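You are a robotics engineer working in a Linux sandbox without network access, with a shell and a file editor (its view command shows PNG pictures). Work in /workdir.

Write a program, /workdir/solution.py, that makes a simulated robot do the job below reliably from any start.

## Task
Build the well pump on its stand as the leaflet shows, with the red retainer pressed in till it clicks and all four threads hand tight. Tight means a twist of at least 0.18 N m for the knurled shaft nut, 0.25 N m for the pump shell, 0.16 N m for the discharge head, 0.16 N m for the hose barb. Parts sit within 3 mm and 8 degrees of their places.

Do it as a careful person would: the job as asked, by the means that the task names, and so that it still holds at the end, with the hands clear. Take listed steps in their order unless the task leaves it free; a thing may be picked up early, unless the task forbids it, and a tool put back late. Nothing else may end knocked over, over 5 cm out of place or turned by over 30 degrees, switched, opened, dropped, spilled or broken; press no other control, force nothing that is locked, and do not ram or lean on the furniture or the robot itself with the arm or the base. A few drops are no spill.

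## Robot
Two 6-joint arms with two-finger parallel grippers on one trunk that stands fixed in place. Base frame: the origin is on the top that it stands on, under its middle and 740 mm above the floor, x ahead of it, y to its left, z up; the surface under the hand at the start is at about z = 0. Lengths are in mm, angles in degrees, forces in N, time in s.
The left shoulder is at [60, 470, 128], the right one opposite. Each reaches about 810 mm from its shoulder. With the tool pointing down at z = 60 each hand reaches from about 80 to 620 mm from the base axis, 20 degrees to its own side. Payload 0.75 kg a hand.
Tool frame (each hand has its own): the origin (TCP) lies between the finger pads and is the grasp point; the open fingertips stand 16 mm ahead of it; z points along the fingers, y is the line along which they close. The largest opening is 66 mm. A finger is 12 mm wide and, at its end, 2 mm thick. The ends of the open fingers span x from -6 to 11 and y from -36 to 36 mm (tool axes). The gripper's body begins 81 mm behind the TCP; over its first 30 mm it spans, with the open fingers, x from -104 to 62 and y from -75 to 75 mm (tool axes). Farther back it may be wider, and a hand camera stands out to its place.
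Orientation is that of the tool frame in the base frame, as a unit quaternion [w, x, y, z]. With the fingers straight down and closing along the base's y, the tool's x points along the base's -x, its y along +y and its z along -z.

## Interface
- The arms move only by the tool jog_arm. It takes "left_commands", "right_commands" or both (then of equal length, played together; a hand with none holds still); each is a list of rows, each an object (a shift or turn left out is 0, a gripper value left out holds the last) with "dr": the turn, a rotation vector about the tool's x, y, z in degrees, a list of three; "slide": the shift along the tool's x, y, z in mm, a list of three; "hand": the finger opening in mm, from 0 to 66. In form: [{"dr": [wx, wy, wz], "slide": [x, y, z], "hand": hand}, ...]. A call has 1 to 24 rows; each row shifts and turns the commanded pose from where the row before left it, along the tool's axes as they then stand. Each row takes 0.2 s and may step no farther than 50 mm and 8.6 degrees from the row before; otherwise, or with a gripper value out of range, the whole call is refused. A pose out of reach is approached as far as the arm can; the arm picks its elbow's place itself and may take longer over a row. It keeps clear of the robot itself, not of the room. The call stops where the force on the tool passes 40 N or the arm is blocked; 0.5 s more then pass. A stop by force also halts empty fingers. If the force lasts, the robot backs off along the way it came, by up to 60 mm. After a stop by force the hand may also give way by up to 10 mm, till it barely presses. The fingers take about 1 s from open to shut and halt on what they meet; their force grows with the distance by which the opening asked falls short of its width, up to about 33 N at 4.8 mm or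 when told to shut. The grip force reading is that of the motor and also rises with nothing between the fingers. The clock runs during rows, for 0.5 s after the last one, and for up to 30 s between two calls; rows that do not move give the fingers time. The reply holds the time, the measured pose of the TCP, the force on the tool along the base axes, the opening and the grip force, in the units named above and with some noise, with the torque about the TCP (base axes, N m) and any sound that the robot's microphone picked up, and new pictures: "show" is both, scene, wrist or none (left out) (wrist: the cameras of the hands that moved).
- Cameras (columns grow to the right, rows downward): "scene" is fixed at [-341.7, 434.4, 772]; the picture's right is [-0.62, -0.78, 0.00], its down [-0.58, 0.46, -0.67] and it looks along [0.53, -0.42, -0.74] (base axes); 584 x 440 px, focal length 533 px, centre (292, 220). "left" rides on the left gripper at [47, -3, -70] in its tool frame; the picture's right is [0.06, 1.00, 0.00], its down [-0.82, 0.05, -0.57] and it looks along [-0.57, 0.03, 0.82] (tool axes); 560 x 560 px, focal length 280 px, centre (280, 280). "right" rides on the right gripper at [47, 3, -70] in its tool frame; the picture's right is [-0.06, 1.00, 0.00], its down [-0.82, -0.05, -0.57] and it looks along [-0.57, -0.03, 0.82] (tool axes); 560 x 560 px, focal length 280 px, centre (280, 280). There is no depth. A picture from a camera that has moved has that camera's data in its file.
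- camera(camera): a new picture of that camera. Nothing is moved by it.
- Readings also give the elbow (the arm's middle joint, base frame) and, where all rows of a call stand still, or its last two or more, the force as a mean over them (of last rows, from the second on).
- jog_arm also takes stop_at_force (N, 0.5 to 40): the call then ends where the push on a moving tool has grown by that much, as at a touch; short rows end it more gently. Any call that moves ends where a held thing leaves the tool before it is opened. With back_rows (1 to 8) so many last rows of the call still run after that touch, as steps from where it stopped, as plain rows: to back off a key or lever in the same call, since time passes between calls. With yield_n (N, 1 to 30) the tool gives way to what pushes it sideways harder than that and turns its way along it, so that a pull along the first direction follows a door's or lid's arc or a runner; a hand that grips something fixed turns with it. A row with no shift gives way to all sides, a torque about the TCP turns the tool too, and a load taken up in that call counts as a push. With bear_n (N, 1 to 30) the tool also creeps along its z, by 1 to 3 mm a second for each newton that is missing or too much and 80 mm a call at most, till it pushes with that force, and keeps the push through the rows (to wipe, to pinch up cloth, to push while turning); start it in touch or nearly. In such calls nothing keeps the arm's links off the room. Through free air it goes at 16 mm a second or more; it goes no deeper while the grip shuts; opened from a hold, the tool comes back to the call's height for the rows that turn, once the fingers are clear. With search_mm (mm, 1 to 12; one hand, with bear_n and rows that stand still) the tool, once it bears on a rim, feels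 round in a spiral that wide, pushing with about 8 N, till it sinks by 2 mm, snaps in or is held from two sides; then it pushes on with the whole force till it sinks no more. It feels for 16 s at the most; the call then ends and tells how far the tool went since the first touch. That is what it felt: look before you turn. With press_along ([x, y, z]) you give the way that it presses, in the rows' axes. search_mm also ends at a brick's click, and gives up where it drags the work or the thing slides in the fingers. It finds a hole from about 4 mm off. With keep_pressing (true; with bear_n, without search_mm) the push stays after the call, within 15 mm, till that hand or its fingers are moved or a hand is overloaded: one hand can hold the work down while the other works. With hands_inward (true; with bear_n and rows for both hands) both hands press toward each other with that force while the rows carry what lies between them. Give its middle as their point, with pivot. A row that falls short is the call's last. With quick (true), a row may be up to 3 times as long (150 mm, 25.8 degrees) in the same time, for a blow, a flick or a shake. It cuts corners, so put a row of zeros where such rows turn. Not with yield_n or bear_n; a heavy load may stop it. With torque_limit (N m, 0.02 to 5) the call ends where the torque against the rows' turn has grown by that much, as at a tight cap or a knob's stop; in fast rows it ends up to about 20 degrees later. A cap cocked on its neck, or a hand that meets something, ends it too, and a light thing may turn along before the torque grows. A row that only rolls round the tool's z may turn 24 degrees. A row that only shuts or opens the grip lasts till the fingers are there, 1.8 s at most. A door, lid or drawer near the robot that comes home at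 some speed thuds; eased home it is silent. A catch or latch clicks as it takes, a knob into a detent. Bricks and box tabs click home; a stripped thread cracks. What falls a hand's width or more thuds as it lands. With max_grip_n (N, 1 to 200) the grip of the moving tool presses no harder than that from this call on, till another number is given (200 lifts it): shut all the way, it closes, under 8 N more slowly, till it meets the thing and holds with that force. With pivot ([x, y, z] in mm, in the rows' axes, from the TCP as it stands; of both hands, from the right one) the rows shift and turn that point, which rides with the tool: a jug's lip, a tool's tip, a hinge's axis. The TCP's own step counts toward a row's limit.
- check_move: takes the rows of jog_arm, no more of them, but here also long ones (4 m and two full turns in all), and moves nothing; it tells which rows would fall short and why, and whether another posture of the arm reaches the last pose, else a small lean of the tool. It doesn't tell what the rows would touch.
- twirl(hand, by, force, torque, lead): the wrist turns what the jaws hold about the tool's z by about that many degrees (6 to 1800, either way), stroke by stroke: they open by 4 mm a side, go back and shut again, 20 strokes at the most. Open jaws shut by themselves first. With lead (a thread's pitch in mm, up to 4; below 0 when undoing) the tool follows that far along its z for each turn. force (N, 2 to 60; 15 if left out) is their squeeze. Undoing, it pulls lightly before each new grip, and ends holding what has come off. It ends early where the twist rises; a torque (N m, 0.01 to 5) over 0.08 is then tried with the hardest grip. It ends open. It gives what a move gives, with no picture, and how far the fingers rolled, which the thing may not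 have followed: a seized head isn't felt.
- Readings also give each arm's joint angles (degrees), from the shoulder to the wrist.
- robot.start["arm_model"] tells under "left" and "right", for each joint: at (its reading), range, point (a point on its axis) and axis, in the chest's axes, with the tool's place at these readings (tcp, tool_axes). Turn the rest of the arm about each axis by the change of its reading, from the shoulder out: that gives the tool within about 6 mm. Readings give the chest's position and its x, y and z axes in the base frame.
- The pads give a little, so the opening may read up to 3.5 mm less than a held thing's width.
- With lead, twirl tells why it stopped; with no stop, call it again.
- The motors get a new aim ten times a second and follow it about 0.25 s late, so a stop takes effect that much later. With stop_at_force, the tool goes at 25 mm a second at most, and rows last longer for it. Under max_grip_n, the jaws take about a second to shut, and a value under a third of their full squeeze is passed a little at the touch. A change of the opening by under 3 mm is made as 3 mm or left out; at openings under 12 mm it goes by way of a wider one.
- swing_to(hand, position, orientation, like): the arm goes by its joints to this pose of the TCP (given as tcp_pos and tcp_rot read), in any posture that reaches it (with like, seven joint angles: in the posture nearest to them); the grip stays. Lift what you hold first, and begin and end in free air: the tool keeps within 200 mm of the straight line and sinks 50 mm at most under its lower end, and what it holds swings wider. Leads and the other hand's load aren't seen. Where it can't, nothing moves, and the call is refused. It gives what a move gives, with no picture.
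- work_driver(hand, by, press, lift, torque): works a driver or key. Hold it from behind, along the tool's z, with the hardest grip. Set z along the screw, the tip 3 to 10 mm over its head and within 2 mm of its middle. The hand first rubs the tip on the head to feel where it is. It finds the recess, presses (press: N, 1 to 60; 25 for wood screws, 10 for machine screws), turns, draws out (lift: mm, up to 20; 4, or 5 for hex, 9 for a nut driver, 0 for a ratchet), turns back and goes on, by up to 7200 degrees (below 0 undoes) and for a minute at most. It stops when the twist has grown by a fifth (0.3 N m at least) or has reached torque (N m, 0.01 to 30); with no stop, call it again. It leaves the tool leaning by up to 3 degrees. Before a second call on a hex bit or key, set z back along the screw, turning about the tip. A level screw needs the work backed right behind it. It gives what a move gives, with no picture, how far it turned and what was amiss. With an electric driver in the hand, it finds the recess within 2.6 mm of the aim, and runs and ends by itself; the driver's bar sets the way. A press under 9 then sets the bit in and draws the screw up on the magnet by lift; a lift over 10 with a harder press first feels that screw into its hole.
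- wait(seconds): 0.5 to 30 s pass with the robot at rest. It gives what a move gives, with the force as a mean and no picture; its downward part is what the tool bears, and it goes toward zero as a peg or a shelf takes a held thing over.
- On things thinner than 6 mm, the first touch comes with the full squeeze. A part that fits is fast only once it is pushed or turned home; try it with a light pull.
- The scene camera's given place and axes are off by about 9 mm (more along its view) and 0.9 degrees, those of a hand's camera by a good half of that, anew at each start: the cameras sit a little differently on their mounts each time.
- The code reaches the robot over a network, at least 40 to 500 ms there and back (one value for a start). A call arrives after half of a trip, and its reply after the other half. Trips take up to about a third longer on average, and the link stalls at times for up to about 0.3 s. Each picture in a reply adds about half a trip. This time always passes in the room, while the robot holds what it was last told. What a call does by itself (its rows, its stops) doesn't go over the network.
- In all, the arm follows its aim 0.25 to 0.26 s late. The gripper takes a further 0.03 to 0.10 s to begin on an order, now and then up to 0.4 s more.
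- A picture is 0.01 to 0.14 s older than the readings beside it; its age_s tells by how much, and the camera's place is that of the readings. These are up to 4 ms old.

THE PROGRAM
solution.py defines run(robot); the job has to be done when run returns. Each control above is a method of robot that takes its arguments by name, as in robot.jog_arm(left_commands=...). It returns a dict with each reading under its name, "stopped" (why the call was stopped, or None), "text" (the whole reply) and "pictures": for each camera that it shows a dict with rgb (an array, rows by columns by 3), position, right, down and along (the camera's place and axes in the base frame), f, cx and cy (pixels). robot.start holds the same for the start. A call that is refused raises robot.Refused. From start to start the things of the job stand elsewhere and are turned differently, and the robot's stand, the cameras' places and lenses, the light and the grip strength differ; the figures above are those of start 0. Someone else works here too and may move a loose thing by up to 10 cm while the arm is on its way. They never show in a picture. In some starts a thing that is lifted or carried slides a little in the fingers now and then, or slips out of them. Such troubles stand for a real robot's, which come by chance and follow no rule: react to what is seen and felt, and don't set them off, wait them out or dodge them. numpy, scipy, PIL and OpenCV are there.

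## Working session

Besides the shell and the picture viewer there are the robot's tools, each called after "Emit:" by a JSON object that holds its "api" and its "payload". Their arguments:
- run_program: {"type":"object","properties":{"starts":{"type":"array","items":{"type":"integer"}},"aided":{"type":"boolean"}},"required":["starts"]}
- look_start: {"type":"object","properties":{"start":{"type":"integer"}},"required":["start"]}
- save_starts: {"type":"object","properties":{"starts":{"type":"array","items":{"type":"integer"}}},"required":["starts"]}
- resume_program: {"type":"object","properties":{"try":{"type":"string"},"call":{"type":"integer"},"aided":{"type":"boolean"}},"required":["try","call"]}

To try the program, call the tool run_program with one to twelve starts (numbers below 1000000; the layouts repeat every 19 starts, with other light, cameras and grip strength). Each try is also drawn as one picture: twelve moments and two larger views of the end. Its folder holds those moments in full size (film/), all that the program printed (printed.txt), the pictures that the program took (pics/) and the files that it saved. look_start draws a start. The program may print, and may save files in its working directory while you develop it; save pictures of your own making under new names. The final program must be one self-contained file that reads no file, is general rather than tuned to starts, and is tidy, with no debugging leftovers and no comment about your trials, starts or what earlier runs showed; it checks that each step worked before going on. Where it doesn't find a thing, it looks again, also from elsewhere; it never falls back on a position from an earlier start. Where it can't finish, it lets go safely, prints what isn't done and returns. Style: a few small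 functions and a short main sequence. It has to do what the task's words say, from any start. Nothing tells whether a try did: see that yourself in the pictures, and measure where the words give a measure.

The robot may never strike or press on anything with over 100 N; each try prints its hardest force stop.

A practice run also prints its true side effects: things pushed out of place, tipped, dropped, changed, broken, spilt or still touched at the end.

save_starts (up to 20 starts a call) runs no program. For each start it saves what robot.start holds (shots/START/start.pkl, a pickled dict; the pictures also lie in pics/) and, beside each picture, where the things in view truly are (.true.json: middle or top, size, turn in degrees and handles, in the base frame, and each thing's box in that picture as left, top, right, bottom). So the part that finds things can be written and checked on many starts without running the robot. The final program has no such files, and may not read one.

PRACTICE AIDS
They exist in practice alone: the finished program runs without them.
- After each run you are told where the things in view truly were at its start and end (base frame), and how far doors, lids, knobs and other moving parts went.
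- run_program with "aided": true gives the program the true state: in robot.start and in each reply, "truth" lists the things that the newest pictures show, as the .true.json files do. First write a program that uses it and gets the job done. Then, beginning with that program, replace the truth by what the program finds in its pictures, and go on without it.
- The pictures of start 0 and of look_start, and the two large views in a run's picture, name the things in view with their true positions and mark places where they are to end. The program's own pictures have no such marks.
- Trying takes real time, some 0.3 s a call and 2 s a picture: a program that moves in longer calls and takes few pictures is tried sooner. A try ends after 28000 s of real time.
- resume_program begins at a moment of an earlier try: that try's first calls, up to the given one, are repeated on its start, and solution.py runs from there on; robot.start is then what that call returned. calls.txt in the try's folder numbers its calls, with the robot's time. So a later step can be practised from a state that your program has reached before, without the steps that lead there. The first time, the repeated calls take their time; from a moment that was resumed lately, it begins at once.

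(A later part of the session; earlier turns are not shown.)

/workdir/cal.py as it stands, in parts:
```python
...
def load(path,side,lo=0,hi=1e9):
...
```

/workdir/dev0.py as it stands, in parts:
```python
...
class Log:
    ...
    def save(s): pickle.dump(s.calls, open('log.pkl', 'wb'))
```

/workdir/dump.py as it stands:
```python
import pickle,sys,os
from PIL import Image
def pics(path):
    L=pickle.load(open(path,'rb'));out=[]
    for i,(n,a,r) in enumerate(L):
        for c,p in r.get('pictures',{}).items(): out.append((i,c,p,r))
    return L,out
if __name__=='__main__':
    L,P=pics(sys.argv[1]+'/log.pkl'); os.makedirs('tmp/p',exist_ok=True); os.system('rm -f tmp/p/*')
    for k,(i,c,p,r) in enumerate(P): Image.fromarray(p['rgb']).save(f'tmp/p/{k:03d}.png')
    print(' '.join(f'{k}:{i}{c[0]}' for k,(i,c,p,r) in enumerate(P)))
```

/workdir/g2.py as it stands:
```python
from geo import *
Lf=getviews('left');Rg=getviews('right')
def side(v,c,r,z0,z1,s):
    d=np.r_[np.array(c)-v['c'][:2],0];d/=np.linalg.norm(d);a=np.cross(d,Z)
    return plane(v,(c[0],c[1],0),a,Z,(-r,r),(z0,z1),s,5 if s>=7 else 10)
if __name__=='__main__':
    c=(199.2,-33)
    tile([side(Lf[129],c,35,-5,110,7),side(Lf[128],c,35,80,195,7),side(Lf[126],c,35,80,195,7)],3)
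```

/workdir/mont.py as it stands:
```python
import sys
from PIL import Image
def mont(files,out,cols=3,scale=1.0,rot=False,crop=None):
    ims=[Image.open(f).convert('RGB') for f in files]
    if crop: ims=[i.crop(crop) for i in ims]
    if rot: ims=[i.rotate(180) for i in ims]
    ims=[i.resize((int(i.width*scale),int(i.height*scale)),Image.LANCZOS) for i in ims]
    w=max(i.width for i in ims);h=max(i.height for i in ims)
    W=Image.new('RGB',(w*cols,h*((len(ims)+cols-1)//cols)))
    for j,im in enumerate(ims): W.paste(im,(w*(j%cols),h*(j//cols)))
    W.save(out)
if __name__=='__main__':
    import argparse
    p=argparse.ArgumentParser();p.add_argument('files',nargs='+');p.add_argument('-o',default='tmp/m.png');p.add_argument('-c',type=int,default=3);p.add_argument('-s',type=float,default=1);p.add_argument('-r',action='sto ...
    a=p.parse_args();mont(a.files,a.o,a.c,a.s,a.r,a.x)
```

Emit:
{"api": "run_program", "payload": {"starts": [0,1,4,6,11,12,14,18]}}

```text
start 0: the program ran to its end; ended at 93 s after 50 calls; force stops 0; side effects: none; picture: runs/006_start0/film.png
truly, at the start (base frame, mm): pump stand middle [195.0, -36.0, 93.0], turned -82.0 degrees; impeller middle [95.0, 284.0, 18.0], turned 66.0 degrees; diffuser middle [243.0, 352.0, 17.0], turned 162.0 degrees; impeller middle [97.0, 215.0, 18.0], turned -90.0 degrees; diffuser middle [247.0, 215.0, 19.0], turned -90.0 degrees; impeller middle [114.0, 119.0, 18.0], turned 12.0 degrees; diffuser middle [247.0, 133.0, 19.0], turned -90.0 degrees; impeller middle [29.0, 321.0, 18.0], turned -173.0 degrees; diffuser middle [173.0, 297.0, 19.0], turned -90.0 degrees; impeller middle [23.0, 215.0, 18.0], turned -90.0 degrees; diffuser middle [173.0, 215.0, 19.0], turned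 -90.0 degrees; inlet screen middle [61.0, -181.0, 21.0], turned -61.0 degrees; bearing sleeve middle [173.0, 160.0, 14.0], turned 19.0 degrees; valve poppet middle [129.0, -181.0, 29.0], turned -89.0 degrees; knurled shaft nut middle [-12.0, 127.0, 14.0], turned 169.0 degrees; pump shell middle [220.0, -269.0, 86.0], turned -89.0 degrees
truly, at the end (base frame, mm): pump stand middle [195.0, -36.0, 93.0], turned -82.0 degrees; impeller middle [95.0, 284.0, 18.0], turned 66.0 degrees; diffuser middle [243.0, 352.0, 17.0], turned 162.0 degrees; impeller middle [97.0, 215.0, 18.0], turned -90.0 degrees; diffuser middle [247.0, 215.0, 19.0], turned -90.0 degrees; impeller middle [114.0, 119.0, 18.0], turned 12.0 degrees; diffuser middle [247.0, 133.0, 19.0], turned -90.0 degrees; impeller middle [29.0, 321.0, 18.0], turned -173.0 degrees; diffuser middle [173.0, 297.0, 19.0], turned -90.0 degrees; impeller middle [23.0, 215.0, 18.0], turned -90.0 degrees; diffuser middle [173.0, 215.0, 19.0], turned -90.0 degrees; inlet screen middle [61.0, -181.0, 21.0], turned -61.0 degrees; bearing sleeve middle [173.0, 160.0, 14.0], turned 19.0 degrees; valve poppet middle [129.0, -181.0, 29.0], turned -89.0 degrees; knurled shaft nut middle [-12.0, 127.0, 14.0], turned 169.0 degrees; pump shell middle [220.0, -269.0, 86.0], turned -89.0 degrees

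start 1: the program ran to its end; ended at 108 s after 51 calls; force stops 0; side effects: none; picture: runs/006_start1/film.png
truly, at the start (base frame, mm): pump stand middle [156.0, -13.0, 93.0], turned 154.0 degrees; impeller middle [111.0, 324.0, 18.0], turned 97.0 degrees; diffuser middle [238.0, 358.0, 16.0], turned 87.0 degrees; impeller middle [102.0, 207.0, 18.0], turned -50.0 degrees; diffuser middle [247.0, 215.0, 19.0], turned -90.0 degrees; impeller middle [97.0, 133.0, 18.0], turned -90.0 degrees; diffuser middle [247.0, 133.0, 19.0], turned -90.0 degrees; impeller middle [23.0, 297.0, 18.0], turned -90.0 degrees; diffuser middle [173.0, 297.0, 19.0], turned -90.0 degrees; impeller middle [23.0, 215.0, 18.0], turned -90.0 degrees; diffuser middle [173.0, 215.0, 19.0], turned -90.0 degrees; inlet screen middle [44.0, -171.0, 21.0], turned -92.0 degrees; bearing sleeve middle [141.0, 117.0, 14.0], turned 11.0 degrees; valve poppet middle [134.0, -173.0, 29.0], turned -92.0 degrees; knurled shaft nut middle [-2.0, 164.0, 14.0], turned -159.0 degrees; pump shell middle [199.0, -348.0, 28.0], turned 2.0 degrees
truly, at the end (base frame, mm): pump stand middle [156.0, -13.0, 93.0], turned 154.0 degrees; impeller middle [111.0, 324.0, 18.0], turned 97.0 degrees; diffuser middle [238.0, 358.0, 16.0], turned 87.0 degrees; impeller middle [102.0, 207.0, 18.0], turned -50.0 degrees; diffuser middle [247.0, 215.0, 19.0], turned -90.0 degrees; impeller middle [97.0, 133.0, 18.0], turned -90.0 degrees; diffuser middle [247.0, 133.0, 19.0], turned -90.0 degrees; impeller middle [23.0, 297.0, 18.0], turned -90.0 degrees; diffuser middle [173.0, 297.0, 19.0], turned -90.0 degrees; impeller middle [23.0, 215.0, 18.0], turned -90.0 degrees; diffuser middle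 [173.0, 215.0, 19.0], turned -90.0 degrees; inlet screen middle [44.0, -171.0, 21.0], turned -92.0 degrees; bearing sleeve middle [141.0, 117.0, 14.0], turned 11.0 degrees; valve poppet middle [134.0, -173.0, 29.0], turned -92.0 degrees; knurled shaft nut middle [-2.0, 164.0, 14.0], turned -159.0 degrees; pump shell middle [199.0, -348.0, 28.0], turned 2.0 degrees

start 4: the program ran to its end; ended at 104 s after 54 calls; force stops 0; side effects: none; picture: runs/006_start4/film.png
truly, at the start (base frame, mm): pump stand middle [210.0, -36.0, 93.0], turned 19.0 degrees; impeller middle [97.0, 297.0, 18.0], turned -90.0 degrees; diffuser middle [267.0, 358.0, 16.0], turned -178.0 degrees; impeller middle [97.0, 215.0, 18.0], turned -90.0 degrees; diffuser middle [247.0, 215.0, 19.0], turned -90.0 degrees; impeller middle [57.0, 145.0, 18.0], turned -14.0 degrees; diffuser middle [247.0, 133.0, 19.0], turned -90.0 degrees; impeller middle [23.0, 297.0, 18.0], turned -90.0 degrees; diffuser middle [164.0, 323.0, 19.0], turned -135.0 degrees; impeller middle [23.0, 215.0, 18.0], turned -90.0 degrees; diffuser middle [173.0, 215.0, 19.0], turned -90.0 degrees; inlet screen middle [2.0, -173.0, 21.0], turned 156.0 degrees; bearing sleeve middle [169.0, 167.0, 14.0], turned 9.0 degrees; valve poppet middle [160.0, -334.0, 21.0], turned 115.0 degrees; knurled shaft nut middle [-1.0, 81.0, 11.0], turned 165.0 degrees; pump shell middle [225.0, -270.0, 86.0], turned -90.0 degrees
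truly, at the end (base frame, mm): pump stand middle [210.0, -36.0, 93.0], turned 19.0 degrees; impeller middle [97.0, 297.0, 18.0], turned -90.0 degrees; diffuser middle [267.0, 358.0, 16.0], turned -178.0 degrees; impeller middle [97.0, 215.0, 18.0], turned -90.0 degrees; diffuser middle [247.0, 215.0, 19.0], turned -90.0 degrees; impeller middle [57.0, 145.0, 18.0], turned -14.0 degrees; diffuser middle [247.0, 133.0, 19.0], turned -90.0 degrees; impeller middle [23.0, 297.0, 18.0], turned -90.0 degrees; diffuser middle [164.0, 323.0, 19.0], turned -135.0 degrees; impeller middle [23.0, 215.0, 18.0], turned -90.0 degrees; diffuser middle [173.0, 215.0, 19.0], turned -90.0 degrees; inlet screen middle [2.0, -173.0, 21.0], turned 156.0 degrees; bearing sleeve middle [169.0, 167.0, 14.0], turned 9.0 degrees; valve poppet middle [160.0, -334.0, 21.0], turned 115.0 degrees; knurled shaft nut middle [-1.0, 81.0, 11.0], turned 165.0 degrees; pump shell middle [225.0, -270.0, 86.0], turned -90.0 degrees

start 6: the program ran to its end; ended at 111 s after 49 calls; force stops 0; side effects: none; picture: runs/006_start6/film.png
truly, at the start (base frame, mm): pump stand middle [200.0, -13.0, 93.0], turned -83.0 degrees; impeller middle [97.0, 297.0, 18.0], turned -90.0 degrees; diffuser middle [232.0, 326.0, 19.0], turned 70.0 degrees; impeller middle [97.0, 215.0, 18.0], turned -90.0 degrees; diffuser middle [247.0, 215.0, 19.0], turned -90.0 degrees; impeller middle [85.0, 126.0, 18.0], turned -179.0 degrees; diffuser middle [247.0, 133.0, 19.0], turned -90.0 degrees; impeller middle [37.0, 326.0, 18.0], turned 162.0 degrees; diffuser middle [155.0, 298.0, 19.0], turned -90.0 degrees; impeller middle [23.0, 215.0, 18.0], turned -90.0 degrees; diffuser middle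 [173.0, 215.0, 19.0], turned -90.0 degrees; inlet screen middle [1.0, -155.0, 19.0], turned -160.0 degrees; bearing sleeve middle [187.0, 144.0, 14.0], turned -20.0 degrees; valve poppet middle [135.0, -180.0, 29.0], turned -90.0 degrees; knurled shaft nut middle [23.0, 133.0, 14.0], turned -90.0 degrees; pump shell middle [201.0, -329.0, 34.0], turned -166.0 degrees
truly, at the end (base frame, mm): pump stand middle [200.0, -13.0, 93.0], turned -83.0 degrees; impeller middle [97.0, 297.0, 18.0], turned -90.0 degrees; diffuser middle [232.0, 326.0, 19.0], turned 70.0 degrees; impeller middle [97.0, 215.0, 18.0], turned -90.0 degrees; diffuser middle [247.0, 215.0, 19.0], turned -90.0 degrees; impeller middle [85.0, 126.0, 18.0], turned -179.0 degrees; diffuser middle [247.0, 133.0, 19.0], turned -90.0 degrees; impeller middle [37.0, 326.0, 18.0], turned 162.0 degrees; diffuser middle [155.0, 298.0, 19.0], turned -90.0 degrees; impeller middle [23.0, 215.0, 18.0], turned -90.0 degrees; diffuser middle [173.0, 215.0, 19.0], turned -90.0 degrees; inlet screen middle [1.0, -155.0, 19.0], turned -160.0 degrees; bearing sleeve middle [187.0, 144.0, 14.0], turned -20.0 degrees; valve poppet middle [135.0, -180.0, 29.0], turned -90.0 degrees; knurled shaft nut middle [23.0, 133.0, 14.0], turned -90.0 degrees; pump shell middle [201.0, -329.0, 34.0], turned -166.0 degrees

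start 11: the program ran to its end; ended at 112 s after 54 calls; force stops 0; side effects: none; picture: runs/006_start11/film.png
truly, at the start (base frame, mm): pump stand middle [197.0, -15.0, 93.0], turned -123.0 degrees; impeller middle [102.0, 337.0, 18.0], turned -96.0 degrees; diffuser middle [267.0, 348.0, 17.0], turned -57.0 degrees; impeller middle [97.0, 215.0, 18.0], turned -90.0 degrees; diffuser middle [247.0, 215.0, 19.0], turned -90.0 degrees; impeller middle [114.0, 151.0, 18.0], turned -5.0 degrees; diffuser middle [247.0, 133.0, 19.0], turned -90.0 degrees; impeller middle [23.0, 297.0, 18.0], turned -90.0 degrees; diffuser middle [173.0, 297.0, 19.0], turned -90.0 degrees; impeller middle [23.0, 215.0, 18.0], turned -90.0 degrees; diffuser middle [173.0, 215.0, 19.0], turned -90.0 degrees; inlet screen middle [-19.0, -171.0, 18.0], turned 102.0 degrees; bearing sleeve middle [198.0, 154.0, 14.0], turned 168.0 degrees; valve poppet middle [135.0, -180.0, 29.0], turned -90.0 degrees; knurled shaft nut middle [3.0, 160.0, 14.0], turned 168.0 degrees; pump shell middle [225.0, -293.0, 36.0], turned 152.0 degrees
truly, at the end (base frame, mm): pump stand middle [197.0, -15.0, 93.0], turned -123.0 degrees; impeller middle [102.0, 337.0, 18.0], turned -96.0 degrees; diffuser middle [267.0, 348.0, 17.0], turned -57.0 degrees; impeller middle [97.0, 215.0, 18.0], turned -90.0 degrees; diffuser middle [247.0, 215.0, 19.0], turned -90.0 degrees; impeller middle [114.0, 151.0, 18.0], turned -5.0 degrees; diffuser middle [247.0, 133.0, 19.0], turned -90.0 degrees; impeller middle [23.0, 297.0, 18.0], turned -90.0 degrees; diffuser middle [173.0, 297.0, 19.0], turned -90.0 degrees; impeller middle [23.0, 215.0, 18.0], turned -90.0 degrees; diffuser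 middle [173.0, 215.0, 19.0], turned -90.0 degrees; inlet screen middle [-19.0, -171.0, 18.0], turned 102.0 degrees; bearing sleeve middle [198.0, 154.0, 14.0], turned 168.0 degrees; valve poppet middle [135.0, -180.0, 29.0], turned -90.0 degrees; knurled shaft nut middle [3.0, 160.0, 14.0], turned 168.0 degrees; pump shell middle [225.0, -293.0, 36.0], turned 152.0 degrees

start 12: the program ran to its end; ended at 104 s after 54 calls; force stops 0; side effects: none; picture: runs/006_start12/film.png
truly, at the start (base frame, mm): pump stand middle [184.0, -22.0, 93.0], turned 97.0 degrees; impeller middle [97.0, 297.0, 18.0], turned -90.0 degrees; diffuser middle [297.0, 297.0, 17.0], turned 143.0 degrees; impeller middle [97.0, 215.0, 18.0], turned -90.0 degrees; diffuser middle [247.0, 215.0, 19.0], turned -90.0 degrees; impeller middle [117.0, 85.0, 17.0], turned -37.0 degrees; diffuser middle [264.0, 116.0, 19.0], turned 22.0 degrees; impeller middle [30.0, 312.0, 18.0], turned -57.0 degrees; diffuser middle [173.0, 297.0, 19.0], turned -90.0 degrees; impeller middle [23.0, 215.0, 18.0], turned -90.0 degrees; diffuser middle [173.0, 215.0, 19.0], turned -90.0 degrees; inlet screen middle [32.0, -200.0, 21.0], turned 20.0 degrees; bearing sleeve middle [196.0, 162.0, 14.0], turned 129.0 degrees; valve poppet middle [138.0, -344.0, 21.0], turned -56.0 degrees; knurled shaft nut middle [38.0, 123.0, 14.0], turned 64.0 degrees; pump shell middle [206.0, -283.0, 36.0], turned 140.0 degrees
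truly, at the end (base frame, mm): pump stand middle [184.0, -22.0, 93.0], turned 97.0 degrees; impeller middle [97.0, 297.0, 18.0], turned -90.0 degrees; diffuser middle [297.0, 297.0, 17.0], turned 143.0 degrees; impeller middle [97.0, 215.0, 18.0], turned -90.0 degrees; diffuser middle [247.0, 215.0, 19.0], turned -90.0 degrees; impeller middle [117.0, 85.0, 17.0], turned -37.0 degrees; diffuser middle [264.0, 116.0, 19.0], turned 22.0 degrees; impeller middle [30.0, 312.0, 18.0], turned -57.0 degrees; diffuser middle [173.0, 297.0, 19.0], turned -90.0 degrees; impeller middle [23.0, 215.0, 18.0], turned -90.0 degrees; diffuser middle [173.0, 215.0, 19.0], turned -90.0 degrees; inlet screen middle [32.0, -200.0, 21.0], turned 20.0 degrees; bearing sleeve middle [196.0, 162.0, 14.0], turned 129.0 degrees; valve poppet middle [138.0, -344.0, 21.0], turned -56.0 degrees; knurled shaft nut middle [38.0, 123.0, 14.0], turned 64.0 degrees; pump shell middle [206.0, -283.0, 36.0], turned 140.0 degrees

start 14: the program ran to its end; ended at 99 s after 54 calls; force stops 0; side effects: none; picture: runs/006_start14/film.png
truly, at the start (base frame, mm): pump stand middle [142.0, -13.0, 93.0], turned -98.0 degrees; impeller middle [33.0, 280.0, 18.0], turned -178.0 degrees; diffuser middle [249.0, 322.0, 16.0], turned 73.0 degrees; impeller middle [-21.0, 359.0, 14.0], turned -105.0 degrees; diffuser middle [197.0, 215.0, 19.0], turned -90.0 degrees; impeller middle [47.0, 133.0, 18.0], turned -90.0 degrees; diffuser middle [197.0, 133.0, 19.0], turned -90.0 degrees; impeller middle [-27.0, 297.0, 18.0], turned -90.0 degrees; diffuser middle [116.0, 316.0, 19.0], turned 93.0 degrees; impeller middle [-27.0, 215.0, 18.0], turned -90.0 degrees; diffuser middle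 [93.0, 203.0, 19.0], turned -10.0 degrees; inlet screen middle [5.0, -159.0, 21.0], turned -163.0 degrees; bearing sleeve middle [110.0, 143.0, 14.0], turned 25.0 degrees; knurled shaft nut middle [-40.0, 161.0, 14.0], turned -65.0 degrees; pump shell middle [175.0, -270.0, 86.0], turned -90.0 degrees; discharge head middle [85.0, -270.0, 29.0], turned -90.0 degrees
truly, at the end (base frame, mm): pump stand middle [142.0, -13.0, 93.0], turned -98.0 degrees; impeller middle [33.0, 280.0, 18.0], turned -178.0 degrees; diffuser middle [249.0, 322.0, 16.0], turned 73.0 degrees; impeller middle [-21.0, 359.0, 14.0], turned -105.0 degrees; diffuser middle [197.0, 215.0, 19.0], turned -90.0 degrees; impeller middle [47.0, 133.0, 18.0], turned -90.0 degrees; diffuser middle [197.0, 133.0, 19.0], turned -90.0 degrees; impeller middle [-27.0, 297.0, 18.0], turned -90.0 degrees; diffuser middle [116.0, 316.0, 19.0], turned 93.0 degrees; impeller middle [-27.0, 215.0, 18.0], turned -90.0 degrees; diffuser middle [93.0, 203.0, 19.0], turned -10.0 degrees; inlet screen middle [5.0, -159.0, 21.0], turned -163.0 degrees; bearing sleeve middle [110.0, 143.0, 14.0], turned 25.0 degrees; valve poppet middle [106.0, -211.0, 29.0], turned 28.0 degrees; knurled shaft nut middle [-40.0, 161.0, 14.0], turned -65.0 degrees; pump shell middle [175.0, -270.0, 86.0], turned -90.0 degrees

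start 18: the program ran to its end; ended at 101 s after 54 calls; force stops 0; side effects: none; picture: runs/006_start18/film.png
truly, at the start (base frame, mm): pump stand middle [138.0, -25.0, 93.0], turned 65.0 degrees; impeller middle [47.0, 297.0, 18.0], turned -90.0 degrees; diffuser middle [224.0, 293.0, 19.0], turned -164.0 degrees; impeller middle [47.0, 215.0, 18.0], turned -90.0 degrees; diffuser middle [197.0, 215.0, 19.0], turned -90.0 degrees; impeller middle [65.0, 97.0, 18.0], turned 106.0 degrees; diffuser middle [197.0, 133.0, 19.0], turned -90.0 degrees; impeller middle [-27.0, 297.0, 18.0], turned -90.0 degrees; diffuser middle [124.0, 326.0, 19.0], turned -127.0 degrees; impeller middle [-27.0, 215.0, 18.0], turned -90.0 degrees; diffuser middle [123.0, 215.0, 19.0], turned -90.0 degrees; inlet screen middle [-5.0, -180.0, 21.0], turned -90.0 degrees; bearing sleeve middle [87.0, 152.0, 14.0], turned 105.0 degrees; valve poppet middle [85.0, -180.0, 29.0], turned -90.0 degrees; knurled shaft nut middle [-27.0, 133.0, 14.0], turned -90.0 degrees; pump shell middle [166.0, -279.0, 36.0], turned 136.0 degrees
truly, at the end (base frame, mm): pump stand middle [138.0, -25.0, 93.0], turned 65.0 degrees; impeller middle [47.0, 297.0, 18.0], turned -90.0 degrees; diffuser middle [224.0, 293.0, 19.0], turned -164.0 degrees; impeller middle [47.0, 215.0, 18.0], turned -90.0 degrees; diffuser middle [197.0, 215.0, 19.0], turned -90.0 degrees; impeller middle [65.0, 97.0, 18.0], turned 106.0 degrees; diffuser middle [197.0, 133.0, 19.0], turned -90.0 degrees; impeller middle [-27.0, 297.0, 18.0], turned -90.0 degrees; diffuser middle [124.0, 326.0, 19.0], turned -127.0 degrees; impeller middle [-27.0, 215.0, 18.0], turned -90.0 degrees; diffuser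 middle [123.0, 215.0, 19.0], turned -90.0 degrees; inlet screen middle [-5.0, -180.0, 21.0], turned -90.0 degrees; bearing sleeve middle [87.0, 152.0, 14.0], turned 105.0 degrees; valve poppet middle [85.0, -180.0, 29.0], turned -90.0 degrees; knurled shaft nut middle [-27.0, 133.0, 14.0], turned -90.0 degrees; pump shell middle [166.0, -279.0, 36.0], turned 136.0 degrees
```

```bash
cd /workdir && cat runs/006_start0/dbg.txt | cut -c1-220; grep -h calib runs/006_start*/dbg.txt | cut -c1-230; grep -h CUT runs/006*/dbg.txt | head
```

```text
0 0s [305.92 300.03 199.83] [ 60. 470. 128.] [-36.36 0.68 78.08 -0.01 102.23 -36.25] [36.4, -10.5, 0.0, 89.3, 0.0, 102.3, 36.2]
1 2s [305.86 300.05 199.76] [ 60. -470. 128.] [ 55.64 49.29 21.81 0.01 110.3 55.18] [55.6, 38.2, 0.0, 32.7, 0.1, 110.5, 55.1]
3 6s [-0. -0.7 0.8 0.13 -0.21 0.22] [52.79 -1.82 89.51 8.15 98.52 53.79] [ 54.12 -477.75 433.7 ]
4 8s [ 0.6 0.3 -1.8 -0.22 0.13 0.13] [82.6 -7.23 93.95 9.85 94.26 83.36] [ 55.04 -508.19 431.42]
5 11s [-1.8 1.4 2.2 0.2 0.11 -0.26] [79.19 -4.83 96.78 -0.15 88.22 18.94] [ 55.18 -495.27 432.77]
6 14s [ 1.1 0.3 -0.6 -0.14 -0.1 0.33] [ 78.94 -0.52 92.28 -4.01 90.94 -55.7 ] [ 59.46 -472.75 433.84]
7 16s [ 0.3 0.8 1.1 0.29 0.22 -0.23] [ 56.26 -1.99 102.64 32.83 63.83 -69.72] [ 54.09 -478.84 433.67]
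8 19s [ 0.2 -0.1 0. 0.08 -0.3 -0.28] [68.93 3.17 92.67 2.66 64.49 -7.03] [ 66.07 -454.24 433.39]
9 22s [ 0.4 -1.1 -1.1 -0.5 -0.25 0.51] [ 86.66 -8.7 110.5 -37.07 56.71 67.28] [ 57.3 -516.16 430.34]
10 24s [ 0.4 0.1 -0.1 0.32 0.23 -0.3 ] [ 69.52 5.3 88.69 -10.2 84.43 80.05] [ 69.88 -443.54 432.55]
11 28s [-0.4 -0.2 0.4 0.16 0.18 0.12] [ 72.11 -8.79 108.85 2.5 40.1 -4.18] [ 45.63 -514.49 430.26]
12 31s [-1.1 0. -0.9 -0.51 -0.03 -0.27] [ 62.62 3.92 85.89 4.83 104.06 17.9 ] [ 69.61 -451.44 433.14]
12 31s calib right [-0. 0.22 0.03 -0.1 1.21 2.56 1.63 -5.15 -1.68 0.37 -0.28 0.16] 1785 808 0.19 [0.01 0.26 0.21 0.06 0.12 0.49 0.28 0.1 0.58 0.04 0.08 0.49]
13 34s trim [-0.65 2.51 0.86 0.22 -0.15 0.21]
14 35s trim [-0.05 -0.79 1.29 -0.04 -0.27 -0.29]
15 36s trim [ 0.34 -0.79 1.09 0.07 -0.22 -0.27]
16 37s trim [-0.06 -0.59 0.79 -0.14 -0.2 0.18]
17 38s end [-0.56 -0.29 0.28 0.05 0.03 -0.14]
18 39s trim [ 1.42 -0.29 1.4 0.04 -0.25 0.11]
19 40s trim [-0.48 0.31 1.2 0.18 0.15 0.01]
20 41s trim [-0.58 0.41 1.2 0.18 0.15 0.01]
21 42s trim [ 0.22 -0.39 1.42 -0.09 -0.05 -0.03]
22 43s end [-0.18 0.41 0.6 0.15 -0.02 0.08]
23 44s trim [ 0.2 -0.01 -0.68 -0.21 0.31 0.17]
23 44s end [ 0.2 -0.01 -0.68 -0.21 0.31 0.17]
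25 48s [ 0.6 0.4 -0.4 -0.2 0.02 0.36] [-53.04 -1.92 89.35 -7.9 98.74 -53.48] [ 53.83 478.2 433.75]
26 50s [ 0.5 0.4 -1. -0.03 0.13 -0.34] [-82.61 -6.97 93.87 -9.82 94.29 -83.59] [ 55.23 506.81 431.66]
27 53s [-0.2 0.1 1.4 -0.02 -0.26 0.26] [-79.29 -4.68 96.48 -0.25 88.25 -19.03] [ 55.37 494.5 432.9 ]
28 56s [-0.5 -0. -0.6 0.37 0.24 -0.2 ] [-78.85 -0.6 92.36 4.31 90.64 55.89] [ 59.38 473.14 433.91]
29 59s [-1.1 -1.1 1.9 -0.37 0.3 0.12] [-56.07 -1.89 102.65 -32.75 63.79 69.82] [ 54.37 478.37 433.76]
30 61s [ 1.9 1. -1.9 0.19 -0.53 0.17] [-69.11 3.07 92.45 -2.88 64.61 6.74] [ 65.84 454.69 433.48]
31 64s [ 1.2 -0.5 2.3 0.13 -0.21 -0.13] [-86.75 -8.83 111.2 37.14 56.39 -67.17] [ 57.34 516.87 430.3 ]
32 67s [-0.9 1.6 -1.8 0.05 0.26 -0.02] [-69.36 5.47 88.18 10.1 84.44 -80.19] [ 70.28 442.72 432.53]
33 70s [-0.9 -1.7 2.3 -0.38 -0.05 0.04] [-71.69 -8.92 109.21 -3.25 40.19 5.1 ] [ 45.1 515.02 430.23]
34 73s [ 0.4 0.7 -0.9 0.36 0.31 -0.09] [-63.08 3.88 85.9 -4.66 103.99 -18.75] [ 69.38 451.53 433.22]
34 73s calib left [ -0. 0.43 -0.1 1.51 0.15 1.64 5.18 0.85 -11.34 0.01 0.03 0.1 ] 1972 722 0.40 [0.01 0.26 0.24 0.06 0.14 0.49 0.26 0.32 0.52 0.07 0.07 0.49]
35 76s trim [ 1.16 1.93 -1.93 0.01 -0.38 0.02]
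36 77s trim [-0.33 -0.49 2.7 -0.83 0. 0.03]
37 78s trim [-0.13 -0.18 2. -0.52 -0.02 -0.41]
38 79s trim [ 0.77 -0.08 0.24 -0.17 -0.15 0.25]
39 80s end [ 0.27 -0.27 0.31 -0.14 0.07 -0.13]
40 81s trim [-2.36 -0.12 -0.46 -0.16 0.16 -0.07]
41 82s trim [ 1.04 0.19 -0.59 0.03 -0.46 0.59]
42 83s trim [-0.97 -1.51 -0.17 -0.36 -0.02 -0.54]
43 84s trim [ 2.34 0.81 -0.67 0.2 -0.58 0.71]
44 85s end [-1.26 -0.69 -1.58 0.25 0.27 -0.48]
45 86s trim [-1.06 0.91 -2.7 0.36 0.26 0.13]
46 87s trim [ 0.26 -0.63 1.03 -0.2 -0.5 0.07]
47 88s trim [-0.14 -0.13 1.32 -0.04 -0.36 -0.1 ]
48 89s trim [-0.03 -0.04 2.83 -0.04 -0.28 0.55]
49 90s end [-0.15 0.08 -0.37 -0.11 -0.44 -0.1 ]
12 31s calib right [-0. 0.22 0.03 -0.1 1.21 2.56 1.63 -5.15 -1.68 0.37 -0.28 0.16] 1785 808 0.19 [0.01 0.26 0.21 0.06 0.12 0.49 0.28 0.1 0.58 0.04 0.08 0.49]
34 73s calib left [ -0. 0.43 -0.1 1.51 0.15 1.64 5.18 0.85 -11.34 0.01 0.03 0.1 ] 1972 722 0.40 [0.01 0.26 0.24 0.06 0.14 0.49 0.26 0.32 0.52 0.07 0.07 0.49]
12 35s calib right [ 0. 0.21 -0.06 1.28 -0.65 -3.2 -1.24 -0.21 -3.95 0.1 0.06 -0.2 ] 2344 926 0.26 [0.01 0.27 0.23 0.06 0.14 0.49 0.22 0.19 0.46 0.05 0.07 0.49]
38 88s calib left [ 0. -0.34 -0.06 1.24 2.18 1.69 -0.08 0.76 -5.01 -0.02 0.16 0.11] 1849 771 0.27 [0.01 0.24 0.23 0.06 0.13 0.49 0.23 0.38 0.53 0.08 0.06 0.49]
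12 34s calib right [ 0. -0.13 -0.19 3.95 1.5 0.07 -3.73 -5.94 6.19 0.2 -0.25 0. ] 2157 878 0.31 [0.01 0.26 0.23 0.05 0.12 0.49 0.26 0.34 0.53 0.05 0.07 0.49]
38 87s calib left [ 0. 0.3 -0.12 -2.02 1.11 2.6 3.22 -2.33 2.41 0.02 -0.17 0.16] 3554 1659 0.21 [0.01 0.23 0.19 0.05 0.12 0.49 0.24 0.24 0.47 0.05 0.06 0.49]
12 32s calib right [-0. 0.23 0.15 -1.55 1.63 0.47 0.41 -1.6 -0.1 0.03 -0.15 0.03] 3310 1669 0.17 [0.01 0.22 0.18 0.05 0.11 0.49 0.17 0.19 0.31 0.04 0.05 0.49]
38 82s calib left [-0. 0.08 -0.07 0.95 -2.45 0.69 1.94 3.63 0.03 -0.3 0.5 0.04] 3602 1663 0.23 [0.01 0.23 0.2 0.04 0.12 0.49 0.27 0.25 0.45 0.05 0.06 0.49]
12 32s calib right [ 0. 0.26 0.41 1.73 1.85 -3.92 1.64 1.28 -1.39 -0.21 -0.09 -0.25] 2606 1088 0.24 [0.01 0.23 0.19 0.04 0.12 0.49 0.27 0.23 0.42 0.05 0.06 0.49]
38 79s calib left [ -0. 0.04 -0.08 -1.95 2.5 -1.6 8.08 1.31 -15.16 0.11 0.52 -0.1 ] 2658 926 0.47 [0.01 0.29 0.25 0.06 0.16 0.49 0.27 0.26 0.53 0.06 0.07 0.49]
12 32s calib right [-0. -0.02 -0.2 1.65 -0.17 -0.35 -0.58 -3.48 -3.46 0.55 -0.64 -0.02] 2612 1155 0.19 [0.01 0.22 0.19 0.04 0.12 0.49 0.18 0.12 0.34 0.03 0.05 0.49]
38 80s calib left [-0. 0.14 0.09 1.31 1.85 -2.26 -8.43 1.33 7.94 0.03 -0.49 -0.14] 1811 830 0.30 [0.01 0.25 0.21 0.05 0.13 0.49 0.34 0.33 0.59 0.07 0.08 0.49]
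12 33s calib right [-0. -0.33 -0.15 1.14 -1.41 4.46 -4.6 -1.27 8.44 -0. 0.1 0.28] 3089 1377 0.21 [0.01 0.25 0.22 0.05 0.12 0.49 0.2 0.28 0.48 0.05 0.06 0.49]
38 82s calib left [-0. -0.44 -0.01 -0.54 0.23 -0.59 -3.93 -0.09 11.27 0.73 -0.17 -0.04] 2433 691 0.62 [0.01 0.31 0.3 0.07 0.17 0.49 0.28 0.17 0.59 0.06 0.07 0.49]
12 36s calib right [ 0. 0.28 0.01 -2.3 0.1 -0.84 3.11 2.83 0.12 0.09 -0.11 -0.05] 2292 930 0.21 [0.01 0.22 0.19 0.05 0.13 0.49 0.32 0.33 0.54 0.07 0.08 0.49]
33 86s calib left [ 0. -0.05 -0.25 0.84 2.18 2.17 -4.27 -1.26 9.74 -0.36 -0.23 0.14] 2147 946 0.30 [0.01 0.23 0.21 0.05 0.12 0.49 0.22 0.12 0.4 0.04 0.06 0.49]
37 76s CUT left ['stopped in row 16 (left hand): the arm was blocked (upper arm on something outside); the commanded pose is now the measured one']
```

```bash
cd /workdir && tail -12 runs/006_start18/dbg.txt | cut -c1-200; python - <<'E'
import pickle
L=pickle.load(open('runs/006_start18/log.pkl','rb'))
for i in (36,37,38):
    print(i,L[i][2]['left_joint angles'],L[i][2]['left_elbow'],L[i][2]['left_tcp_pos'],L[i][2]['left_contact_force'])
E
python dump.py runs/006_start12 >/dev/null; python mont.py tmp/p/00[3-9].png tmp/p/01[0-2].png -c 4 -s 0.7 -r
```

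```text
42 86s trim [-1.55 -0.15 -0.29 -0.5 0.45 -0.57]
43 87s end [ 0.87 -0.15 0.07 -0.56 -0.28 0.13]
44 88s trim [-1.82 -0.98 2.53 -0.38 0.21 -0.21]
45 90s trim [-1.32 1.15 -1.28 0.21 0.09 0.15]
46 91s trim [ 0.99 0.76 -2.23 0.39 -0.46 0.14]
47 92s trim [-0. -1.67 -1.82 -0.29 -0.4 0.18]
48 93s end [ 0.82 -0.16 1.63 -0.26 0.15 -0.3 ]
49 94s trim [-1.02 -0.94 0.16 0.32 -0.2 0.42]
50 95s trim [ 0.7 0.66 -0.08 0.08 -0.14 -0.09]
51 96s trim [ 0.61 1.38 -0.15 0.33 -0.07 -0.1 ]
52 97s trim [-0.12 -0.45 0.26 -0.32 0.12 -0.06]
53 98s end [ 0.19 -0.35 0.16 -0.33 -0.05 -0.03]
36 [69.1, -5.9, 0.0, 99.8, -9.8, 84.3, 80.3] [70.0, 443.1, 432.9] [210.8, 169.9, 215.6] [-0.8, 2.3, -2.3]
37 [72.1, -19.6, 0.0, 120.1, 2.7, 40.6, -4.5] [45.8, 512.1, 430.8] [170.0, 110.6, 220.4] [1.4, -5.1, 1.3]
38 [62.6, -8.2, 0.0, 97.6, 4.7, 103.9, 17.9] [67.0, 455.9, 433.1] [170.3, 222.7, 243.1] [-1.3, 2.1, -1.7]
```

View /workdir/tmp/m.png

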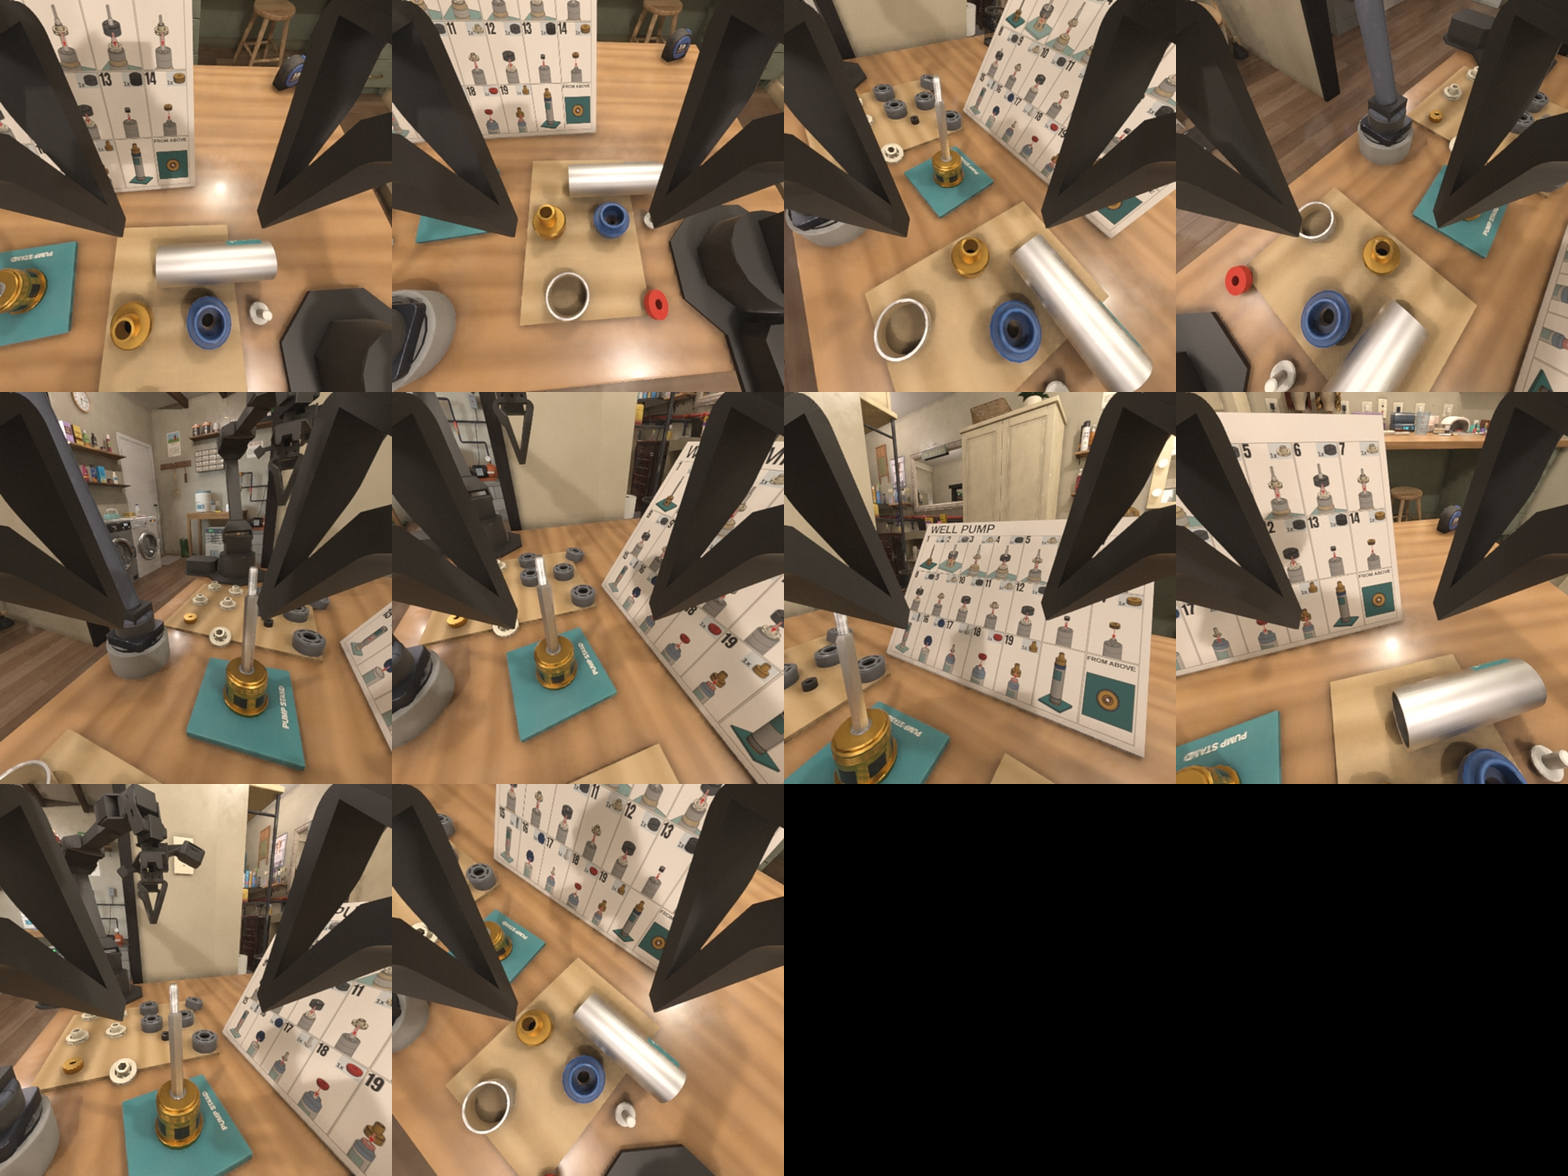

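```bash
cd /workdir && python - <<'E'
import pickle
from PIL import Image
ims=[]
for s in (0,18,14,1,4,6):
    L=pickle.load(open(f'runs/006_start{s}/log.pkl','rb'))
    P=[r['pictures']['right'] for n,k,r in L if 'right' in r.get('pictures',{})]
    Image.fromarray(P[9]['rgb']).save(f'tmp/w{s}.png')
E
python mont.py tmp/w0.png tmp/w18.png tmp/w14.png tmp/w1.png tmp/w4.png tmp/w6.png -c 3 -s 0.9 -r; python -c "
import pickle
for s in range(19):
    S=pickle.load(open(f'/workdir/shots/{s}/start.pkl','rb'));print(s,S['chest position'],S['chest axes'][0],[round(x) for x in S['pictures']['scene']['position']],S['left_tcp_pos'],S['right_tcp_pos'])"
```

```text
0 [-0.1, -0.3, 128.0] [1.0, -0.0002, 0.0] [-342, 434, 772] [297.1, 295.4, 292.6] [348.3, -48.3, 225.0]
1 [0.0, -0.1, 127.9] [1.0, 0.0, 0.0] [-293, 320, 949] [285.1, 306.9, 312.3] [396.9, -469.8, 305.8]
2 [0.1, -0.1, 128.3] [1.0, -0.0002, 0.0] [-222, 538, 746] [348.9, 276.0, 227.9] [286.6, -16.8, 225.2]
3 [0.0, 0.0, 127.9] [1.0, -0.0002, 0.0] [-274, 570, 705] [301.1, 291.6, 344.0] [285.7, -24.4, 224.9]
4 [-0.1, 0.1, 128.0] [1.0, -0.0002, 0.0] [-276, 562, 698] [391.8, 356.6, 263.9] [288.4, 0.0, 228.7]
5 [0.0, 0.0, 128.2] [1.0, -0.0002, 0.0] [-580, 690, 779] [345.4, 235.4, 226.8] [344.6, -68.0, 224.6]
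6 [0.3, -0.2, 127.9] [1.0, -0.0002, 0.0] [-277, 589, 646] [308.4, 283.1, 282.6] [287.3, -3.5, 225.2]
7 [0.0, 0.1, 128.0] [1.0, -0.0002, 0.0] [-407, -433, 672] [277.7, 220.9, 326.6] [281.5, -59.0, 265.4]
8 [-0.0, 0.1, 127.9] [1.0, -0.0002, 0.0] [-269, 545, 683] [377.9, 280.8, 253.3] [282.2, -54.5, 276.3]
9 [-0.1, -0.1, 127.9] [1.0, -0.0002, 0.0] [-279, 449, 772] [398.2, 333.5, 254.1] [287.5, -9.3, 225.5]
10 [-0.1, 0.1, 128.1] [1.0, -0.0002, 0.0] [-711, -696, 1378] [357.4, 284.3, 255.6] [287.7, -7.7, 225.0]
11 [0.1, 0.2, 128.1] [1.0, -0.0002, 0.0] [-291, -430, 802] [350.6, 227.4, 228.0] [348.0, -48.8, 225.2]
12 [-0.0, -0.1, 128.1] [1.0, -0.0002, 0.0] [-238, 620, 619] [285.5, 209.9, 317.8] [286.4, -21.2, 225.8]
13 [0.1, 0.0, 128.1] [1.0, -0.0002, 0.0] [-334, -382, 835] [362.8, 357.0, 228.5] [347.8, -51.0, 225.2]
14 [0.2, 0.1, 128.1] [1.0, -0.0002, 0.0] [-379, 604, 669] [407.5, 400.8, 249.1] [286.6, 1.8, 224.6]
15 [0.1, 0.1, 128.0] [1.0, -0.0002, 0.0] [-327, 434, 722] [297.8, 294.9, 322.6] [347.0, -53.5, 225.2]
16 [0.1, -0.1, 128.0] [1.0, -0.0002, 0.0] [-322, -471, 759] [304.6, 287.2, 293.1] [348.3, -49.8, 224.5]
17 [-0.1, -0.0, 127.9] [1.0, -0.0002, 0.0] [-229, 626, 639] [312.0, 279.7, 334.3] [345.1, -65.7, 224.4]
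18 [-0.0, 0.0, 128.0] [1.0, 0.0, 0.0] [-363, 519, 1242] [311.1, 351.8, 287.0] [394.7, -470.3, 202.0]
```

View /workdir/tmp/m.png

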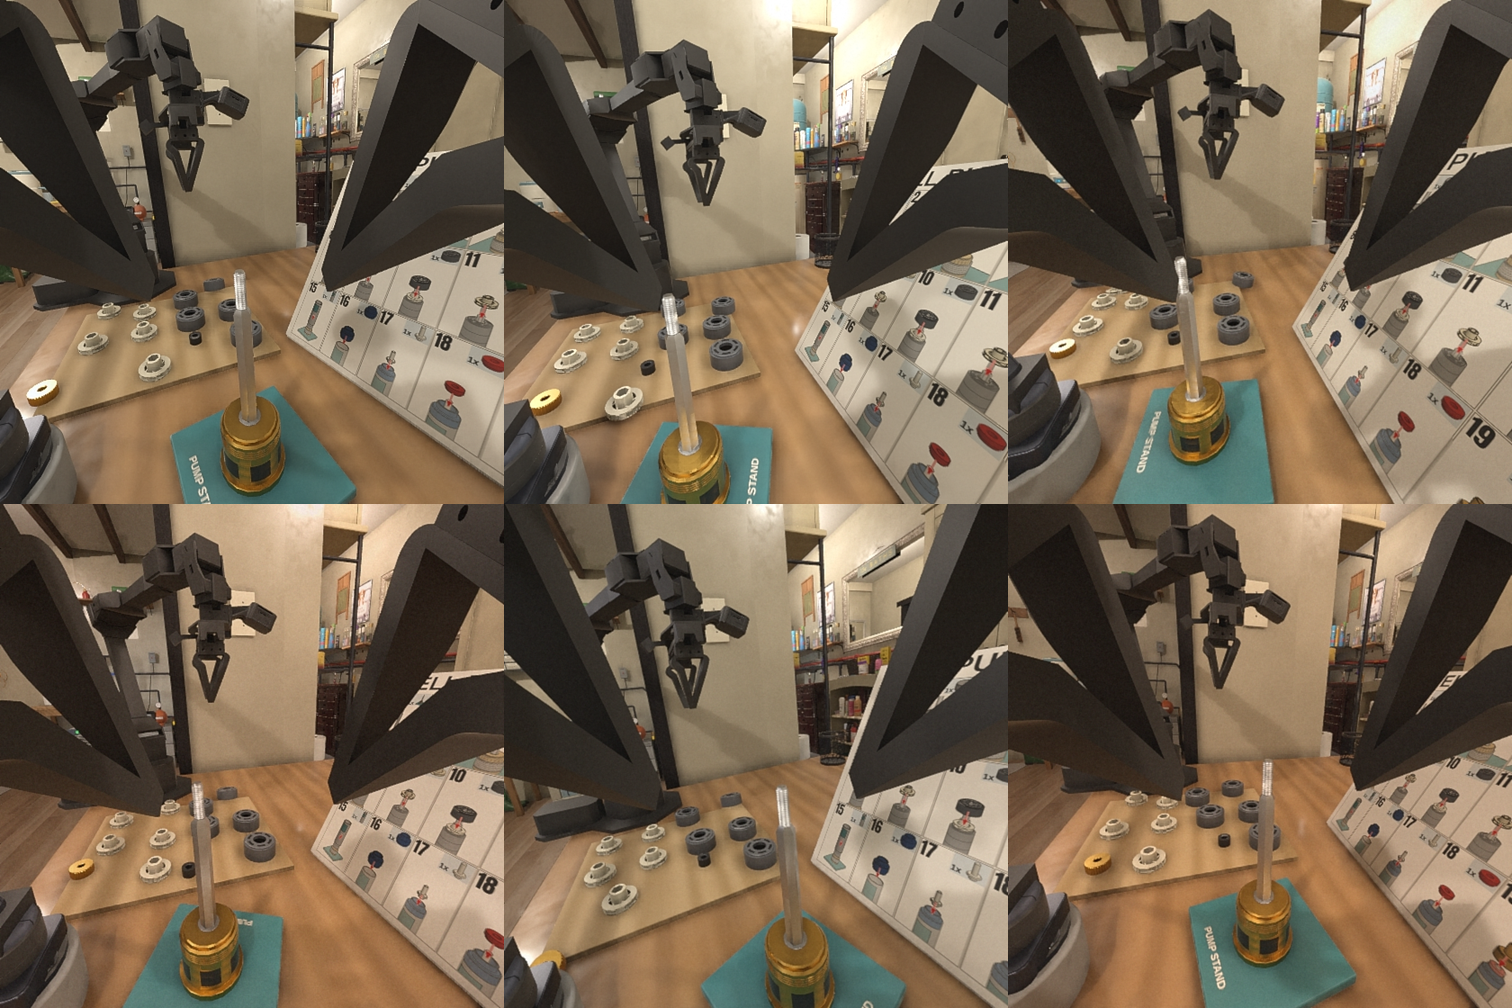

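```bash
cd /workdir
cat g3.py | head -40; python dump.py runs/005_start0 | cut -c1-900
```

```text
from g2 import *
from scipy.optimize import minimize
from scipy.ndimage import map_coordinates
def prep(v):
    if 'g' not in v:
        L=np.log(v['rgb'].astype(np.float32)+12);C=np.dstack([L.mean(2),1.5*(L[...,0]-L[...,1]),1.5*(L[...,1]-L[...,2])]);C=cv2.GaussianBlur(C,(0,0),.7)
        v['g']=np.dstack([cv2.Sobel(C,-1,1,0,ksize=1),cv2.Sobel(C,-1,0,1,ksize=1)])/2
    return v['g']
def circ(v,c,r,z,n=90):
    t=np.arange(n)*2*np.pi/n;r=np.asarray(r,float)[...,None];z=np.asarray(z,float)[...,None]
    P=np.stack(np.broadcast_arrays(c[0]+r*np.cos(t),c[1]+r*np.sin(t),z+0*t),-1);uv=proj(v,P).astype(np.float32);d=np.roll(uv,-1,-2)-np.roll(uv,1,-2);d/=np.linalg.norm(d,axis=-1,keepdims=True)+1e-9
    u=uv.reshape(-1,n,2);G=prep(v);g=np.concatenate([cv2.remap(G[...,:3].copy(),u[...,0],u[...,1],cv2.INTER_LINEAR),cv2.remap(G[...,3:].copy(),u[...,0],u[...,1],cv2.INTER_LINEAR)],-1).reshape(*uv.shape[:-1],6)
    gn=np.linalg.norm(g[...,:3]*d[...,1:]-g[...,3:]*d[...,:1],axis=-1);gt=np.linalg.norm(g[...,:3]*d[...,:1]+g[...,3:]*d[...,1:],axis=-1)
    return (np.sqrt(gn)-np.sqrt(gt)).mean(-1)
def axis(vs,c,rings):
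    best=None
    for dx in np.arange(-6,6.1,1.):
        for dy in np.arange(-6,6.1,1.):
            s=sum(circ(v,(c[0]+dx,c[1]+dy),*np.array(rings).T).sum() for v in vs)
            if best is None or s>best[0]:best=(s,c[0]+dx,c[1]+dy)
    f=minimize(lambda x:-sum(circ(v,x[:2],x[2::2],x[3::2]).sum() for v in vs),np.r_[best[1:],np.ravel(rings)],method='Nelder-Mead',options=dict(initial_simplex=np.r_[best[1:],np.ravel(rings)]+np.vstack([np.zeros(2+2*len(rings)),np.eye(2+2*len(rings))*.5])))
    return f.x
if __name__=='__main__':
    ims=[]
    for name,vs,c,rings,sv,r,z1 in [('diff',[Lf[136],Lf[137]],(175,216),[(10.3,30),(24.5,27)],[Lf[137]],28,38),
        ('imp',[Lf[138],Lf[139],Lf[135]],(116,120),[(20,16),(9.5,28)],[Lf[135]],28,38),('imp2',[Lf[138],Lf[139]],(44,148),[(20,16),(9.5,28)],[Lf[139]],28,38),
        ('sleeve',[Lf[133],Lf[136],Lf[137]],(175,161),[(9.5,20),(5,20)],[Lf[137]],28,38),('nut',[Lf[138],Lf[139]],(-10,127),[(14,20),(4.3,20)],[Lf[139]],28,38),
        ('screen',[Rg[141],Rg[142],Rg[143],Rg[146]],(57,-181),[(28,34),(25.5,34)],[Rg[143]],35,50),
        ('head',[Rg[141],Rg[145],Rg[146],Rg[147]],(130,-270),[(17,50),(20,50)],[Rg[145]],35,60),
        ('poppet',[Rg[141],Rg[142],Rg[144],Rg[145]],(125,-182),[(14,24),(5,50)],[Rg[144]],28,60),
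        ('barb',[Rg[144],Rg[145],Rg[148]],(218,-182),[(11,64),(8,64)],[Rg[145]],35,75),
        ('ret',[Rg[146],Rg[147]],(-10,-290),[(17,15)],[Rg[146]],35,45)]:
        x=axis(vs,c,rings);print(name,x)
        ims+= [side(v,x[:2],r,-8,z1,7) for v in sv]
    tile(ims[:5],5);tile(ims[5:],3,'tmp/m2.png')
0:0s 1:0r 2:0l 3:116s 4:116r 5:117r 6:119r 7:121r 8:123r 9:126l 10:127l 11:128l 12:129l 13:130l 14:131l 15:132l 16:133l 17:134l 18:135l 19:136l 20:137l 21:138l 22:139l 23:141r 24:142r 25:143r 26:144r 27:145r 28:146r 29:147r 30:148r
```

```bash
cd /workdir && python mont.py tmp/p/018.png tmp/p/019.png tmp/p/020.png tmp/p/022.png tmp/p/025.png tmp/p/026.png tmp/p/027.png tmp/p/028.png tmp/p/030.png -c 3 -s 1 -r
```

```text
(no output)
```

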